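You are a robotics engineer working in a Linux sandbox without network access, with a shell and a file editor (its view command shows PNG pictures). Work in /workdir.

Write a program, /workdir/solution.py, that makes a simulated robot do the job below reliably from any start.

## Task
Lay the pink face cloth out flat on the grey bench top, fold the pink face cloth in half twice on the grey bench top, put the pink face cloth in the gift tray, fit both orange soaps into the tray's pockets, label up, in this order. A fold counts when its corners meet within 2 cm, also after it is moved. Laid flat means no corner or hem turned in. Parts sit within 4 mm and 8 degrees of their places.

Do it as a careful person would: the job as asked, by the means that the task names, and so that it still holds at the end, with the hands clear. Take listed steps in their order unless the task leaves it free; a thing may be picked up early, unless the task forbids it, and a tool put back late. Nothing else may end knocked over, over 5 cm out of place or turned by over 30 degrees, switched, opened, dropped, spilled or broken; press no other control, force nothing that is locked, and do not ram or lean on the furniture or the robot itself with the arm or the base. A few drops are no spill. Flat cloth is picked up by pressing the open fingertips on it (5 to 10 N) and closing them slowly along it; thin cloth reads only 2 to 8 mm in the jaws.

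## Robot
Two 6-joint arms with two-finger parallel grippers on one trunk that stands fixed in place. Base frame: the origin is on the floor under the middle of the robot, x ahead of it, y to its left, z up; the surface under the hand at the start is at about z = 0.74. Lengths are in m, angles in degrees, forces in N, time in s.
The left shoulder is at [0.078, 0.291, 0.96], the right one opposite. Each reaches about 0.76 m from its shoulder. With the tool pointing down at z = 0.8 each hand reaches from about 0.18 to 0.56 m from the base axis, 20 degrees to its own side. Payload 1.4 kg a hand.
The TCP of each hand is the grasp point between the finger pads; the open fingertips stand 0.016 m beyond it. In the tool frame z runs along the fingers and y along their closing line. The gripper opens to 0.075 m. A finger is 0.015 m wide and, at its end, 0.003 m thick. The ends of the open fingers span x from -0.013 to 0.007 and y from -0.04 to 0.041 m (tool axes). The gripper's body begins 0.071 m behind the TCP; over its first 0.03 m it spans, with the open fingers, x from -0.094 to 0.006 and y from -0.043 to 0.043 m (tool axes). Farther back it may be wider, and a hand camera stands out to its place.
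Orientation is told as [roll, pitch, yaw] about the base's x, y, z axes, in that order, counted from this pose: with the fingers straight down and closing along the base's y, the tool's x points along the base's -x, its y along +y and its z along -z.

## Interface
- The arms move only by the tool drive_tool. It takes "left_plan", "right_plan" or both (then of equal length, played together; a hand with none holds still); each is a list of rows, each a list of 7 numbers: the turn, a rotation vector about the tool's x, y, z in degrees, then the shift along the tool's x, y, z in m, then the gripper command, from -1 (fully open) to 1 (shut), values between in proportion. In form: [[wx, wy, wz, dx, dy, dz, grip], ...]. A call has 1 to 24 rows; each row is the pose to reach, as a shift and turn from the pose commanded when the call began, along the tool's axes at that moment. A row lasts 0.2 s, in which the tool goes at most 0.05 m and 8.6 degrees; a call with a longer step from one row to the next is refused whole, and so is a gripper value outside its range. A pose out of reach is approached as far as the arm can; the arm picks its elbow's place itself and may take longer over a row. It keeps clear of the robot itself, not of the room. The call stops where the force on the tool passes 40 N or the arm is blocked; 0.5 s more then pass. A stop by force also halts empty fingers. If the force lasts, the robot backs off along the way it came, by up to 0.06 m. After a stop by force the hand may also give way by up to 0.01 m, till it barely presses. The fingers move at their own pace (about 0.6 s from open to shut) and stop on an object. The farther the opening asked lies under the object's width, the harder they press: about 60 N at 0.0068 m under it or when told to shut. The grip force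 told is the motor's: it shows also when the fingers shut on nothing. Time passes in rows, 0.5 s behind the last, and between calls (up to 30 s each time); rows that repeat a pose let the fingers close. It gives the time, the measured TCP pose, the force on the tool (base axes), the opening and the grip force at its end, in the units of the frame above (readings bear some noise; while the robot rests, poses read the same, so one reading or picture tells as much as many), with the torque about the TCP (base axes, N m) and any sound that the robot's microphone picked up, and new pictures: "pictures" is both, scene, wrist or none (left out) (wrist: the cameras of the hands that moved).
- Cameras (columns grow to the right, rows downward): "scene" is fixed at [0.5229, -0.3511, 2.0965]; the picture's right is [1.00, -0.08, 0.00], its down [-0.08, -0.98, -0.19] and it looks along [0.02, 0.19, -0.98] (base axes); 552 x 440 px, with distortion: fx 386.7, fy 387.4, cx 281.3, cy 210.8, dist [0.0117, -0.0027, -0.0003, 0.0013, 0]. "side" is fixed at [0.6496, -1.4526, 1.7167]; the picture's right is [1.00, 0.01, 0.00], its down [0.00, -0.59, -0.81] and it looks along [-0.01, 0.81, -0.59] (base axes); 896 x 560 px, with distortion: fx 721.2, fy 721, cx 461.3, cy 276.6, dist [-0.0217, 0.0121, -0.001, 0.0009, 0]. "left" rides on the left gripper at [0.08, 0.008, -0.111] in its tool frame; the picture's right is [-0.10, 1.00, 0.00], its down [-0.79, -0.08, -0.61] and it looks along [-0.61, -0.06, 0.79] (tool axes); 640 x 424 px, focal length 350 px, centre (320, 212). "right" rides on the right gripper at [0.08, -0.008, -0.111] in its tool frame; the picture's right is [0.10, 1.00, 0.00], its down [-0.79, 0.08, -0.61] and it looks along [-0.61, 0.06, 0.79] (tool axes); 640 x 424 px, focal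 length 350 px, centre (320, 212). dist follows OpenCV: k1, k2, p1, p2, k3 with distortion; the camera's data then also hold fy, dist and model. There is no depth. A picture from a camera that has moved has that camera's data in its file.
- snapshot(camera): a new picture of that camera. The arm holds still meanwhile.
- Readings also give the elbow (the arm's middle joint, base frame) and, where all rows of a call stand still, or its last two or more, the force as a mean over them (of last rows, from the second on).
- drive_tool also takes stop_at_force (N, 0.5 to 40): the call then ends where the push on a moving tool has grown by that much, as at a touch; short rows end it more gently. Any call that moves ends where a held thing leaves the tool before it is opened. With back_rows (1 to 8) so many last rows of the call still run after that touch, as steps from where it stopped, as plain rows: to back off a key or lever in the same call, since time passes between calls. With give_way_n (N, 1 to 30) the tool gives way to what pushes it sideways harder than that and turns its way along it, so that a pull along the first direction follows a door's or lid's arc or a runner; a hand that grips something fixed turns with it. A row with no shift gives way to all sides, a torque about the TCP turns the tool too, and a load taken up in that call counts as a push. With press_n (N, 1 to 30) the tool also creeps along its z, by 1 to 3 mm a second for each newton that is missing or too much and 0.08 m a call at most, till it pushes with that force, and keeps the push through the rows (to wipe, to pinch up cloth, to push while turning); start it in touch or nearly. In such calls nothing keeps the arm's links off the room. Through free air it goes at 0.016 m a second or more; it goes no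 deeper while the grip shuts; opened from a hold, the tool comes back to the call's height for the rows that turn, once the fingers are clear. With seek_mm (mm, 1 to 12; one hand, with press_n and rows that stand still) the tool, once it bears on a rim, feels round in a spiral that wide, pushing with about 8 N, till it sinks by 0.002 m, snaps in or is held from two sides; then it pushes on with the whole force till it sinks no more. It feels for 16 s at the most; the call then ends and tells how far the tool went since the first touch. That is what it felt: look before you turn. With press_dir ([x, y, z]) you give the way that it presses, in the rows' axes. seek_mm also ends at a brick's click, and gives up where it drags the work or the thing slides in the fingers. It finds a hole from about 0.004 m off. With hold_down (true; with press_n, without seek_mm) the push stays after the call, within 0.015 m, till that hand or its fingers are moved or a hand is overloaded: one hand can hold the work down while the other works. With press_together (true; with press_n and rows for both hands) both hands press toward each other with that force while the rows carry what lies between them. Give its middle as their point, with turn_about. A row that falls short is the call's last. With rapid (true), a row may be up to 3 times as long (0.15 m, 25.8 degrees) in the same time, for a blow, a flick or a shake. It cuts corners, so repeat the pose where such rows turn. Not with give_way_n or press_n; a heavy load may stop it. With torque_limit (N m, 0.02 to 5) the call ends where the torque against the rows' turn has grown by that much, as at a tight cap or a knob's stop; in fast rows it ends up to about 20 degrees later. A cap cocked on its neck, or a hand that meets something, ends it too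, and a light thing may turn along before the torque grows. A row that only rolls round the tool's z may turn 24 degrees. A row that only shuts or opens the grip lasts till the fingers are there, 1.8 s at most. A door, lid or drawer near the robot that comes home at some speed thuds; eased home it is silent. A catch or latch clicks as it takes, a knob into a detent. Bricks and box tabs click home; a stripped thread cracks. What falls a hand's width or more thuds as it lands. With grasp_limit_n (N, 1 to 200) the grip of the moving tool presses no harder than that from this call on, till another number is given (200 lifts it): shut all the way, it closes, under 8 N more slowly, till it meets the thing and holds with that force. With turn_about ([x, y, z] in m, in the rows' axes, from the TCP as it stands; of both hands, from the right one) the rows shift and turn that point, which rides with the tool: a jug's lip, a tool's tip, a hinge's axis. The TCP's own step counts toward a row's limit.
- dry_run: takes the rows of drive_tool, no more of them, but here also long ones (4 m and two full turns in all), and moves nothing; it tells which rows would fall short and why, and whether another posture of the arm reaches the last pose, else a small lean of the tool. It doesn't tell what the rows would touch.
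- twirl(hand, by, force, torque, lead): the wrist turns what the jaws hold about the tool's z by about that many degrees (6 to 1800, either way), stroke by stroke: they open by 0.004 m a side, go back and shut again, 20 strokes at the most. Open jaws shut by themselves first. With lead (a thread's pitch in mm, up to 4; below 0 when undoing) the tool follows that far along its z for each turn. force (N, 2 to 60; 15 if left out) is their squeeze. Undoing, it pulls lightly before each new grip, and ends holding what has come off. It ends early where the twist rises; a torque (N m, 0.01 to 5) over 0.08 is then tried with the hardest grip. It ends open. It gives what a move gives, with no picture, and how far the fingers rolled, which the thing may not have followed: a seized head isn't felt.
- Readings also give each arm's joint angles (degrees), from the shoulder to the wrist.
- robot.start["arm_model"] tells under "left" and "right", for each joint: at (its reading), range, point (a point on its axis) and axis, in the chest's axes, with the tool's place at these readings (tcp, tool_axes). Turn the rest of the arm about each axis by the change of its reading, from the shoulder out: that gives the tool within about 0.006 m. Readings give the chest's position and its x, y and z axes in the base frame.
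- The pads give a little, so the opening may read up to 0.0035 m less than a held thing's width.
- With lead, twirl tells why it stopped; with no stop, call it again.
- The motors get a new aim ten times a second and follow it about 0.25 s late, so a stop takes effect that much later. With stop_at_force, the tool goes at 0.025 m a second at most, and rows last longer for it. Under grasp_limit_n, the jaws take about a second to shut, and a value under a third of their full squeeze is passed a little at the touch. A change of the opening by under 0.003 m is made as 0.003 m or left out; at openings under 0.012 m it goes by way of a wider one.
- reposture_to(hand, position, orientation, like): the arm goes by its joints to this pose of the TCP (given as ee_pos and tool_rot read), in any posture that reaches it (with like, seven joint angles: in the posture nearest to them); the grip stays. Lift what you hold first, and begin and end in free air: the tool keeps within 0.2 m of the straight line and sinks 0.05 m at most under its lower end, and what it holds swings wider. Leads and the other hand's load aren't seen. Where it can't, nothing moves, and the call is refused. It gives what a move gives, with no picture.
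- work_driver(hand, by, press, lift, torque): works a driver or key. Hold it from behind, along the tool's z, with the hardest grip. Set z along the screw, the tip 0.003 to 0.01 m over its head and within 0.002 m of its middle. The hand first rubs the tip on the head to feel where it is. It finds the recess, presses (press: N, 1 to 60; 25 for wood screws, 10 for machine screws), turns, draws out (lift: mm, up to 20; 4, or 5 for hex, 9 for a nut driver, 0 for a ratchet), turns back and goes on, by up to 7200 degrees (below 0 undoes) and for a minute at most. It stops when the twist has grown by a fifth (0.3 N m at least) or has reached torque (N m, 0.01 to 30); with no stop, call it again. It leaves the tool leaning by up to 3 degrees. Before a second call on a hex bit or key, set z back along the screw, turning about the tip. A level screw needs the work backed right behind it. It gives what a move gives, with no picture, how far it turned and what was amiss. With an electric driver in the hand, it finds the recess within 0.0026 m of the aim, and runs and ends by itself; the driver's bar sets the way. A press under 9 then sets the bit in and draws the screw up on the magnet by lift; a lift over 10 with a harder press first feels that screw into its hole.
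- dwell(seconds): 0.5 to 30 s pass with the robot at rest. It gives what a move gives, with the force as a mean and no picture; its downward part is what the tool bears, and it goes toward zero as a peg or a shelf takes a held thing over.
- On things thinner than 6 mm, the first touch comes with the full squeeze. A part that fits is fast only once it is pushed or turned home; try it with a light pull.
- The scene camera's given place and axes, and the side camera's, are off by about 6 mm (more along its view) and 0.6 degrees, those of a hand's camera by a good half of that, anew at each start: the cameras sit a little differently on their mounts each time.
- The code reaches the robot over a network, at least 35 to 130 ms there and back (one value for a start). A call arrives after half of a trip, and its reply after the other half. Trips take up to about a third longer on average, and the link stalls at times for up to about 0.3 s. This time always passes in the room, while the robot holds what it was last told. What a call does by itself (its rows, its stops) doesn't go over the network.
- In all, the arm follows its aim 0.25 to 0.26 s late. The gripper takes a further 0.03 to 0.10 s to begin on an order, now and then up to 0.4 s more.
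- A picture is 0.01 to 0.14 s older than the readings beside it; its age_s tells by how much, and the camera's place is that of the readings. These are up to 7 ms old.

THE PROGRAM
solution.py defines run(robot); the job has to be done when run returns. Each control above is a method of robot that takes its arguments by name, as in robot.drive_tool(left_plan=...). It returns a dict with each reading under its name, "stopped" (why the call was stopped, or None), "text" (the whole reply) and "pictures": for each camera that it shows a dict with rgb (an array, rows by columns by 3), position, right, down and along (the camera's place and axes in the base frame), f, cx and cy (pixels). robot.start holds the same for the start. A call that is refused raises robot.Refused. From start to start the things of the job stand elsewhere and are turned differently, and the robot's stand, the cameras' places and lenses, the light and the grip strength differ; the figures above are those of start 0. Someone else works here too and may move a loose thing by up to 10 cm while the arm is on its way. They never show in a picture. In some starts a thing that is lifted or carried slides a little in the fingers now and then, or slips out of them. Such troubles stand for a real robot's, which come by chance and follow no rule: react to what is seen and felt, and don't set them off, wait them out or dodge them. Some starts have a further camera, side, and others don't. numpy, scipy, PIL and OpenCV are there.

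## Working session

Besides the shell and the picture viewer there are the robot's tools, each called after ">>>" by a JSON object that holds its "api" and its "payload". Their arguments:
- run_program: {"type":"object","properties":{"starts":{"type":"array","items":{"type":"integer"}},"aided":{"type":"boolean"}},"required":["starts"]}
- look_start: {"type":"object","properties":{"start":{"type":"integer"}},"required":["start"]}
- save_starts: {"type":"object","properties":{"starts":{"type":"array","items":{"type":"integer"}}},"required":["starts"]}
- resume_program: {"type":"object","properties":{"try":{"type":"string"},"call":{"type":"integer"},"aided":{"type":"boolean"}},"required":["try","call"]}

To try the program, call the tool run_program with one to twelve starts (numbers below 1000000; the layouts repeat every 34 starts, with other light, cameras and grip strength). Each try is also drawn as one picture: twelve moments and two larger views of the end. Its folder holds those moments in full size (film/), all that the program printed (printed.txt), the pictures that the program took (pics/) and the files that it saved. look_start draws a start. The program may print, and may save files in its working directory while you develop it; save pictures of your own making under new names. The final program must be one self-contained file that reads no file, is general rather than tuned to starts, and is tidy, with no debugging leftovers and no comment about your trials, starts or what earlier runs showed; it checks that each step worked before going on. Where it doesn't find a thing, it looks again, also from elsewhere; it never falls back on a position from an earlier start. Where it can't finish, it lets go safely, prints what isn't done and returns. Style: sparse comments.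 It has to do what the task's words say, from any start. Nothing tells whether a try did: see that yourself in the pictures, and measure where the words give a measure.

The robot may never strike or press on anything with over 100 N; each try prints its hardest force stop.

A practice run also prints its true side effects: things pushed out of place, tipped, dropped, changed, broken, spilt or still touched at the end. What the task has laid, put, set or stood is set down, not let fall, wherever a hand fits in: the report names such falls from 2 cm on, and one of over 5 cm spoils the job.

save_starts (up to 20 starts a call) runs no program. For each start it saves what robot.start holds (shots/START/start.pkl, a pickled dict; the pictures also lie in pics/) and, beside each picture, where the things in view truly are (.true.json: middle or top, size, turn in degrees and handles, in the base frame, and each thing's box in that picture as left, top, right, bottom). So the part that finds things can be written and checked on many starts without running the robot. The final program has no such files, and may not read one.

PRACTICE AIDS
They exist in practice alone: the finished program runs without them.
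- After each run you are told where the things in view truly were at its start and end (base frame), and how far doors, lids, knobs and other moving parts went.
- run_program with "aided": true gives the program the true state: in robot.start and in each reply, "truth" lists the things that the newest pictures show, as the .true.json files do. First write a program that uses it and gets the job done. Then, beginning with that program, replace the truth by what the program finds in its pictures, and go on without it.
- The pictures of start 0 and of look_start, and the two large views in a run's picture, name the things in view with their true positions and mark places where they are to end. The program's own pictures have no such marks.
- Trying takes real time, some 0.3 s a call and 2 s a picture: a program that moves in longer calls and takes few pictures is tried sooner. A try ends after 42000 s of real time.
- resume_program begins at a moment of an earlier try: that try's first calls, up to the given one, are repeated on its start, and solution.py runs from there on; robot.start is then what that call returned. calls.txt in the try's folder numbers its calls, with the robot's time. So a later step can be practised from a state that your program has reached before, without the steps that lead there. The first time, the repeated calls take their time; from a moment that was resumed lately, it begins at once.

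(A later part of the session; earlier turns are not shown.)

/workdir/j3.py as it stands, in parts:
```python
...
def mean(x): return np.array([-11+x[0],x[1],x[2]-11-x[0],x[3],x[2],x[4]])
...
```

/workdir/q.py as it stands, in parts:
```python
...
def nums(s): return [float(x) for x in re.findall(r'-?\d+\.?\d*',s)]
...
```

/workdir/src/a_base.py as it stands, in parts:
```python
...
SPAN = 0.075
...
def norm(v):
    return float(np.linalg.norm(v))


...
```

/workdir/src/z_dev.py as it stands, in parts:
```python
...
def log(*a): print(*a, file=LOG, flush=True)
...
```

View /workdir/v/m0.png

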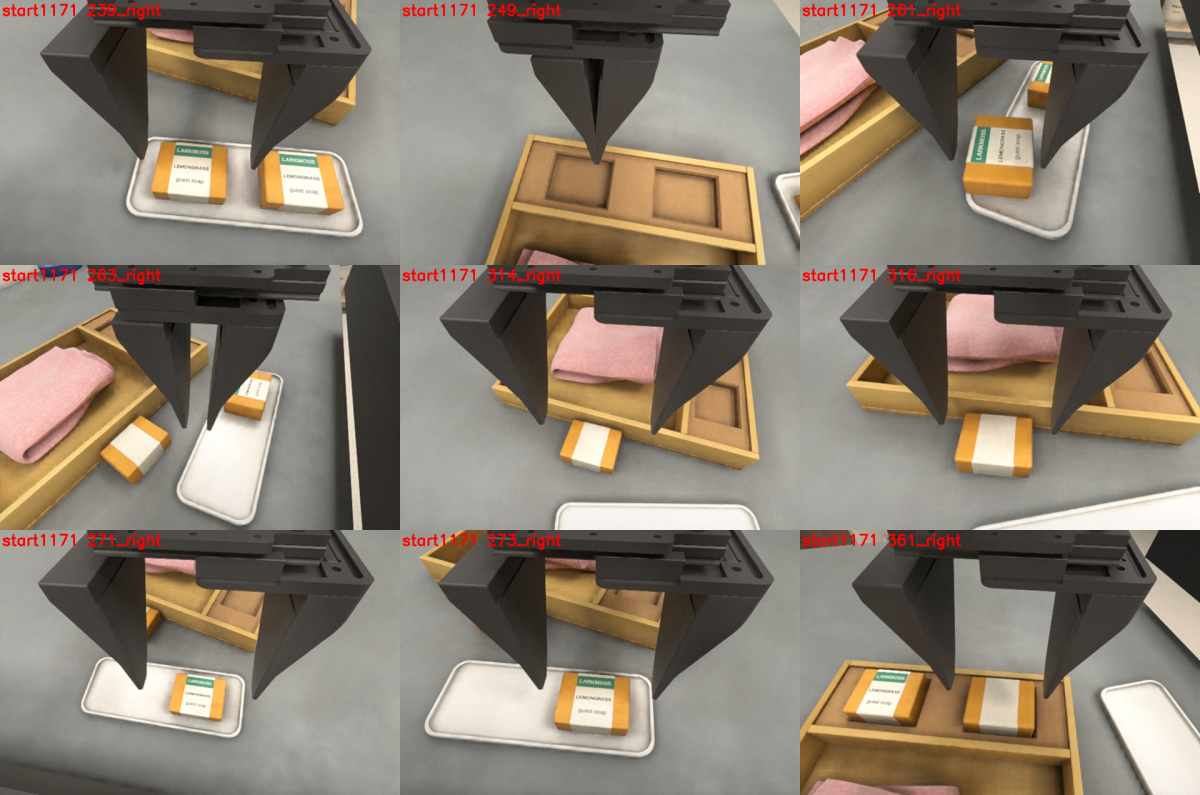

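```bash
cd /workdir; grep -l SURVEY runs/*/log.txt | cut -c6-8 | uniq -c | tr '\n' ';'; echo; for r in 011_start13 012_start19 014_start2 068_start709 082_start1031 082_start1036 082_start1043 082_start1047 085_start1136 086_start1178 086_start1180; do echo == $r; sed -n '/^SURVEY/,$p' runs/$r/log.txt | grep -B3 -A3 "held thing left" | cut -c1-170; done
```

```text
      8 011;      6 012;      1 013;      8 014;      4 028;     10 045;      9 046;     11 058;     12 068;     11 080;     12 081;     12 082;     10 085;     12 086;
== 011_start13
  bring   t=61 r p=[ 0.309 -0.261  0.764] e=[-0.4 -0.1 -1.2] rot=[  3. -24.  71.] F=[1. 1. 3.] w=0.0571 ff=0.1
  at soap [ 0.4 -1.5 16.9] [ 179.8 -24.7 -179.8] want [ 1.5 0. 19.3] [180. -24. 180.] {'soap': [0.86, 0.86, 0.56, 0.86, 0.86, 0.86, 0.86]}
  grip    t=63 r p=[ 0.31  -0.26   0.764] e=[-0.1  0.  -1.5] rot=[  2. -24.  71.] F=[1. 1. 4.] w=0.0395 ff=15.6
  | ['stopped in row 5 (right hand): the held thing left the tool; the commanded pose is now the measured one']
SURVEY 71.1 [ 0.529 -0.173  0.774] -79 [array([ 0.32 , -0.252,  0.754])] {'rough': 1.45, 'tray': (1.45, 0.9161503234977662), 'soaps': [0.82, 0.68, 0.04]}
PLAN right [ 1.5 0. 19.3] [180. -24. 180.] 0 0
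  soap [ 0.314 -0.256  0.754] {'soaps': [0.51, 0.01], 'soap': [1.0, 1.0, 1.0, 1.0, 1.0, 1.0, 1.0]} [ 315.7 -251.3 747.4] [ 1.9 0.7 76.7]
== 012_start19
  at soap [-0.5 -1.5 16.9] [176.3  0.2 90.3] want [-0.  0. 16.6] [176.  0. 90.] {'soap': [1.0, 1.0, 1.0, 1.0, 1.0, 1.0, 1.0]}
  grip    t=17 r p=[ 0.29  -0.127  0.769] e=[-0.5  0.8 -0.1] rot=[  1.   2. -12.] F=[0. 0. 4.] w=0.0514 ff=16.3
  held [-0.5 0.2 16.9] [176.2  0.3 90. ] {'soap': [1.0, 1.0, 1.0, 1.0, 1.0, 1.0, 1.0]}
  | ['stopped in row 8 (right hand): the held thing left the tool; the commanded pose is now the measured one']
  | EXC at(0,0,12)[:2]); look()
    ~~~~^^
  File "solution.py", line 1434, in look
== 014_start2
  bring   t=208 r p=[ 0.27  -0.319  0.767] e=[-0.4 -1.3 -0.2] rot=[-2.  2. -8.] F=[ 1. -0.  3.] w=0.0696 ff=0.1
  at soap [ 0.5 2.3 16.2] [176.4 -0.1 90.1] want [-0.  0. 16.6] [176.  0. 90.] {'soap': [1.0, 0.71, 1.0, 1.0, 0.2, 1.0, 1.0]}
  grip    t=210 r p=[ 0.269 -0.319  0.767] e=[-1.8 -1.  -0.6] rot=[-2.  2. -8.] F=[0. 0. 3.] w=0.0514 ff=19.2
  | ['stopped in row 5 (right hand): the held thing left the tool; the commanded pose is now the measured one']
SURVEY 216.5 [ 0.554 -0.193  0.769] 168 [array([ 0.296, -0.228,  0.754]), array([ 0.29 , -0.312,  0.754])] {'rough': 1.14, 'tray': (1.14, 0.8941035284617237), 'soaps': [0
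PLAN right [-0.  0. 16.6] [176.  0. 90.] 0 180
  soap [ 0.278 -0.238  0.754] {'soaps': [0.9, 0.89, 0.02], 'soap': [1.0, 1.0, 0.48, 1.0, 1.0, 1.0, 1.0]} [ 280.4 -239.4 749.8] [-4.  1.5 82.1]
--
  bring   t=228 r p=[ 0.281 -0.237  0.767] e=[0.7 0.6 0.6] rot=[-2.  2. -8.] F=[-5. -2.  2.] w=0.0707 ff=0.2
  at soap [ 0.2 0.3 16.9] [176.3  0.  90.1] want [-0.  0. 16.6] [176.  0. 90.] {'soap': [1.0, 1.0, 1.0, 1.0, 0.2, 1.0, 1.0]}
  grip    t=231 r p=[ 0.283 -0.237  0.767] e=[1.8 1.2 0.5] rot=[-2.  1. -8.] F=[-5. -2.  2.] w=0.0514 ff=18.3
  | ['stopped in row 5 (right hand): the held thing left the tool; the commanded pose is now the measured one']
SURVEY 237.0 [ 0.554 -0.193  0.769] 168 [array([ 0.302, -0.228,  0.754]), array([ 0.29 , -0.312,  0.754])] {'rough': 1.14, 'tray': (1.14, 0.8924520152194477), 'soaps': [0
PLAN right [ 0. 0. 16.] [180.  0. 90.] 0 180
  soap [ 0.286 -0.238  0.754] {'soaps': [0.93, 0.88, 0.03], 'soap': [1.0, 1.0, 1.0, 1.0, 1.0, 1.0, 1.0]} [ 288. -239. 750.] [-2.9 1.4 79.8]
== 068_start709
  bring   t=293 r p=[ 0.25  -0.313  0.767] e=[ 1.2 -1.1 -0.3] rot=[ -3.   7. -24.] F=[-1. -1.  2.] w=0.071 ff=0.0
  at soap [ 3.5 2.5 17.7] [168.  0.5 89.9] want [-0.4 -0. 17.8] [168.  0. 90.] {'soap': [0.99, 0.99, 0.99, 0.99, 0.99, 0.99, 0.99]}
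  grip    t=296 r p=[ 0.249 -0.312  0.766] e=[ 1.   0.1 -0.9] rot=[ -2.   7. -24.] F=[-2. -2.  3.] w=0.0514 ff=18.6
  | ['stopped in row 5 (right hand): the held thing left the tool; the commanded pose is now the measured one']
SURVEY 301.9 [ 0.42  -0.435  0.774] 89 [array([ 0.26 , -0.288,  0.754])] {'rough': 1.08, 'tray': (1.08, 0.6304465356831238), 'soaps': [0.21, 0.08, 0.21, 0.08, 0.49, 0.31,
PLAN right [-0.  0. 16.6] [176.  0. 90.] 1 0
  soap [ 0.272 -0.32   0.754] {'soaps': [0.79, 0.14], 'soap': [1.0, 1.0, 1.0, 1.0, 1.0, 1.0, 1.0]} [ 273.6 -322.1 754.5] [-12.  -2.4 38.1]
== 082_start1031
  bring   t=258 r p=[ 0.287 -0.362  0.768] e=[ 0.8 -1.3  0. ] rot=[-2.  2. -6.] F=[-1. -1.  3.] w=0.07 ff=0.0
  at soap [ 1.8 2.2 16.1] [176.3 -0.5 89.8] want [-0.  0. 16.6] [176.  0. 90.] {'soap': [0.99, 0.65, 0.99, 0.99, 0.19, 0.99, 0.99]}
  grip    t=261 r p=[ 0.288 -0.361  0.767] e=[ 1.9 -1.1 -0.3] rot=[-2.  1. -6.] F=[ 0. -1.  3.] w=0.0515 ff=15.8
  | ['stopped in row 5 (right hand): the held thing left the tool; the commanded pose is now the measured one']
  held None {'soap': [0.44, 0.31, 0.27, 0.51, 0.35, 0.29, 0.51]}
  reposture t=270 r p=[ 0.211 -0.531  0.928] e=[ 0.8 -1.2  1.9] rot=[ -0.  -0. -55.] F=[-0. -0.  1.] w=0.075 ff=0.1
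SURVEY 269.6 [ 0.491 -0.316  0.777] -79 [array([ 0.294, -0.27 ,  0.754]), array([ 0.298, -0.352,  0.754])] {'rough': 1.13, 'tray': (1.13, 0.86714817367703), 'soaps': [0.4
== 082_start1036
  bring   t=302 r p=[ 0.289 -0.416  0.768] e=[ 1.1 -1.3 -0.4] rot=[-3.  1. -1.] F=[1. 0. 3.] w=0.0695 ff=0.1
  at soap [ 1.4 2.9 16.6] [176.8 -0.2 90.2] want [-0.  0. 16.6] [176.  0. 90.] {'soap': [1.0, 0.69, 1.0, 1.0, 0.19, 1.0, 1.0]}
  grip    t=306 r p=[ 0.289 -0.416  0.768] e=[ 1.2 -1.1 -0.9] rot=[-3.  0. -1.] F=[0. 1. 4.] w=0.0515 ff=15.9
  | ['stopped in row 5 (right hand): the held thing left the tool; the commanded pose is now the measured one']
  held None {'soap': [0.31, 0.38, 0.45, 0.22, 0.31, 0.17, 0.33]}
  reposture t=314 r p=[ 0.21  -0.529  0.925] e=[ 0.4  0.6 -0.7] rot=[  0.  -0. -54.] F=[-1.  0. -0.] w=0.075 ff=0.1
SURVEY 313.6 [ 0.494 -0.459  0.774] -158 [array([ 0.294, -0.414,  0.754])] {'rough': 1.02, 'tray': (1.02, 0.8275704125284779), 'soaps': [0.4, 0.27, 0.05]}
== 082_start1043
  bring   t=302 r p=[ 0.289 -0.327  0.767] e=[ 1.8 -0.3 -0.8] rot=[-1.  0.  3.] F=[ 5. -2. -3.] w=0.0698 ff=0.0
  at soap [ 3.3 1. 16.6] [172.3  0.  89.7] want [-0.2 0. 17.2] [172.  0. 90.] {'soap': [1.0, 0.64, 1.0, 1.0, 1.0, 1.0, 1.0]}
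  grip    t=304 r p=[ 0.288 -0.327  0.767] e=[ 1.   0.2 -0.6] rot=[-1.  0.  4.] F=[ 3. -2. -1.] w=0.0515 ff=20.0
  | ['stopped in row 5 (right hand): the held thing left the tool; the commanded pose is now the measured one']
  held None {'soap': [0.22, 0.14, 0.22, 0.35, 0.1, 0.19, 0.24]}
  reposture t=316 r p=[ 0.211 -0.528  0.928] e=[1.3 1.8 1.7] rot=[  0.   0. -55.] F=[1. 2. 0.] w=0.075 ff=0.0
SURVEY 315.7 [ 0.52  -0.386  0.775] -137 [array([ 0.278, -0.402,  0.754]), array([ 0.306, -0.328,  0.754])] {'rough': 1.1, 'tray': (1.1, 0.9311028112457177), 'soaps': [0.
== 082_start1047
  at soap [ 1.1 -0.4 17.8] [168.2 -0.6 89.6] want [-0.4 -0. 17.8] [168.  0. 90.] {'soap': [0.99, 0.99, 0.99, 0.99, 0.99, 0.99, 0.99]}
  grip    t=307 r p=[ 0.242 -0.338  0.769] e=[ 2.1  0.2 -0.3] rot=[-2.  9.  8.] F=[-5. -1.  2.] w=0.0515 ff=17.8
  held [ 2.2 0.2 17.5] [167.9 -0.5 89.6] {'soap': [0.98, 0.98, 0.98, 0.98, 0.98, 0.98, 0.98]}
  | ['stopped in row 19 (right hand): the held thing left the tool; the commanded pose is now the measured one']
  reposture t=318 r p=[ 0.211 -0.527  0.925] e=[ 1.1  2.7 -0.5] rot=[  0.   0. -55.] F=[ 1.  3. -2.] w=0.0749 ff=0.1
SURVEY 317.5 [ 0.453 -0.283  0.777] -113 [array([ 0.358, -0.36 ,  0.754])] {'rough': 1.02, 'tray': (1.02, 0.7768378711053144), 'soaps': [0.46, 0.35, 0.02]}
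PLAN right [ 0. 0. 16.] [-180.  0. -90.] 1 0
== 085_start1136
  bring   t=262 r p=[ 0.33  -0.297  0.766] e=[ 1.6 -0.6 -0.7] rot=[-2. -2.  1.] F=[1. 1. 3.] w=0.07 ff=0.2
  at soap [ 2.3 0.3 15.2] [-179.5  0.  90. ] want [ 0. 0. 16.] [180.  0. 90.] {'soap': [1.0, 0.68, 1.0, 1.0, 1.0, 1.0, 1.0]}
  grip    t=265 r p=[ 0.33  -0.297  0.766] e=[ 1.6 -0.5 -1. ] rot=[-2. -2.  1.] F=[1. 1. 3.] w=0.0515 ff=15.9
  | ['stopped in row 5 (right hand): the held thing left the tool; the commanded pose is now the measured one']
  held None {'soap': [0.08, 0.1, 0.06, 0.08, 0.07, 0.09, 0.08]}
  reposture t=274 r p=[ 0.21  -0.531  0.925] e=[ 0.  -1.4 -0.5] rot=[ -0.  -0. -55.] F=[0. 0. 1.] w=0.075 ff=0.0
SURVEY 273.0 [ 0.579 -0.398  0.774] 135 [array([ 0.368, -0.292,  0.754]), array([ 0.33 , -0.38 ,  0.754])] {'rough': 1.09, 'tray': (1.09, 0.8622882854065792), 'soaps': [0
== 086_start1178
  bring   t=393 r p=[ 0.239 -0.23   0.77 ] e=[ 1.1 -0.2 -0.7] rot=[ 1. 11.  0.] F=[0. 1. 4.] w=0.069 ff=0.2
  at soap [-0.2 -1.4 16.4] [168.4 -0.4 90.8] want [-0.4 -0. 17.8] [168.  0. 90.] {'soap': [0.99, 0.99, 0.47, 0.19, 0.99, 0.99, 0.99]}
  grip    t=396 r p=[ 0.238 -0.23   0.769] e=[ 0.5 -0.2 -1. ] rot=[ 1. 11.  0.] F=[-0.  1.  3.] w=0.0517 ff=16.3
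  | ['stopped in row 5 (right hand): the held thing left the tool; the commanded pose is now the measured one']
  reposture t=403 r p=[ 0.206 -0.529  0.925] e=[-3.7  1.  -0.8] rot=[  0.   0. -55.] F=[-3.  1. -1.] w=0.075 ff=0.0
SURVEY 402.1 [ 0.475 -0.32   0.775] 144 [array([ 0.268, -0.228,  0.754])] {'rough': 1.09, 'tray': (1.09, 0.6897612537179038), 'soaps': [0.4, 0.28, 0.03]}
PLAN right [-0.2 0. 17.2] [172.  0. 90.] 1 180
== 086_start1180
  bring   t=335 r p=[ 0.231 -0.245  0.769] e=[0.5 0.  0.3] rot=[-0. 11.  1.] F=[-5.  0.  2.] w=0.0715 ff=0.1
  at soap [ 1.2 -1. 16.7] [168.2 -0.1 90.1] want [-0.4 -0. 17.8] [168.  0. 90.] {'soap': [0.99, 0.99, 0.49, 0.99, 0.99, 0.99, 0.99]}
  grip    t=338 r p=[ 0.231 -0.246  0.769] e=[ 0.5 -0.7  0.2] rot=[-0. 11.  1.] F=[-4.  0.  2.] w=0.0515 ff=16.3
  | ['stopped in row 5 (right hand): the held thing left the tool; the commanded pose is now the measured one']
  reposture t=346 r p=[ 0.206 -0.528  0.926] e=[-3.6  2.1  0.4] rot=[ -0.   0. -55.] F=[-4.  5. -2.] w=0.075 ff=0.1
SURVEY 344.7 [ 0.48  -0.134  0.777] -165 [array([ 0.242, -0.248,  0.754])] {'rough': 1.09, 'tray': (1.09, 0.9136162232549577), 'soaps': [0.71, 0.56, 0.03]}
PLAN right [-0.4 -0. 17.8] [168.  0. 90.] 1 180
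```

```bash
cd /workdir; cat > u9.py <<'E'
import re,glob,sys,numpy as np
from q import nums
np.set_printoptions(suppress=True,precision=1,linewidth=190)
def get(run):
  out=[]
  for f in sorted(glob.glob(f'runs/{run}_start*/log.txt')):
    t=open(f).read().replace('np.float64','')
    if 'FOLD2\n' not in t or 'ST fold2' not in t: continue
    pre=t.split('FOLD2\n')[0]; p=t.split('FOLD2\n')[-1].split('STOW')[0]; L=p.split('\n')
    sp=[nums(l)[0] for l in L if l.startswith('  SPAN') and 'None' not in l]; tr=[nums(l) for l in L if l.startswith('TR lay')]
    if len(sp)!=2 or len(tr)!=3: continue
    st=lambda tag: nums([l for l in L if l.startswith('ST '+tag)][-1].split(tag)[1])
    f1=nums([l for l in pre.split('\n') if l.startswith('ST fold1')][-1].split('fold1')[1].replace('B-A','').replace('C-D',''))
    pp,f2=st('prepat2'),st('fold2'); T=np.array(tr)
    i=[k for k,l in enumerate(L) if l.startswith('TR lay')][-1]
    P=lambda l:np.array(nums(l.split('p=')[1])[:3])*1000
    adv=np.linalg.norm((P(L[i+1])-P(L[i-4]))[:2])
    A=T[:,20] if 0 else None
    # L tip 0:3 C 3:6 D 6:9 sh 9:11 Rtip 11:14 B 14:17 A 17:20
    g=[nums(l) for l in L if l.startswith('  gauge')][-1]
    out.append([*sp,*(T[:,1]-T[:,18]),T[2,1]-T[2,7],T[2,1]-T[2,4],adv,T[2,1]-T[2,18]-adv,pp[4],f2[4],f2[2],f2[0],f1[3],g[0],T[2,18]-T[0,18]])
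  return np.array(out)
if __name__=='__main__':
  print('     sp1   sp2  tipA1 tipA2 tipA3 tip-D tip-C  adv  endA  ppD   D   C   B  f1CD gin dA')
  for r in sys.argv[1:]:
    X=get(r); print(r,X.mean(0),len(X)); print('   ',X.std(0))
E
python3 u9.py 079 080 081 082 084 085 086
```

```text
     sp1   sp2  tipA1 tipA2 tipA3 tip-D tip-C  adv  endA  ppD   D   C   B  f1CD gin dATraceback (most recent call last):
  File "/workdir/u9.py", line 26, in <module>
    X=get(r); print(r,X.mean(0),len(X)); print('   ',X.std(0))
  File "/workdir/u9.py", line 14, in get
    pp,f2=st('prepat2'),st('fold2'); T=np.array(tr)
          ~~^^^^^^^^^^^
  File "/workdir/u9.py", line 12, in <lambda>
    st=lambda tag: nums([l for l in L if l.startswith('ST '+tag)][-1].split(tag)[1])
                        ~~~~~~~~~~~~~~~~~~~~~~~~~~~~~~~~~~~~~~~~~^^^^
IndexError: list index out of range
```

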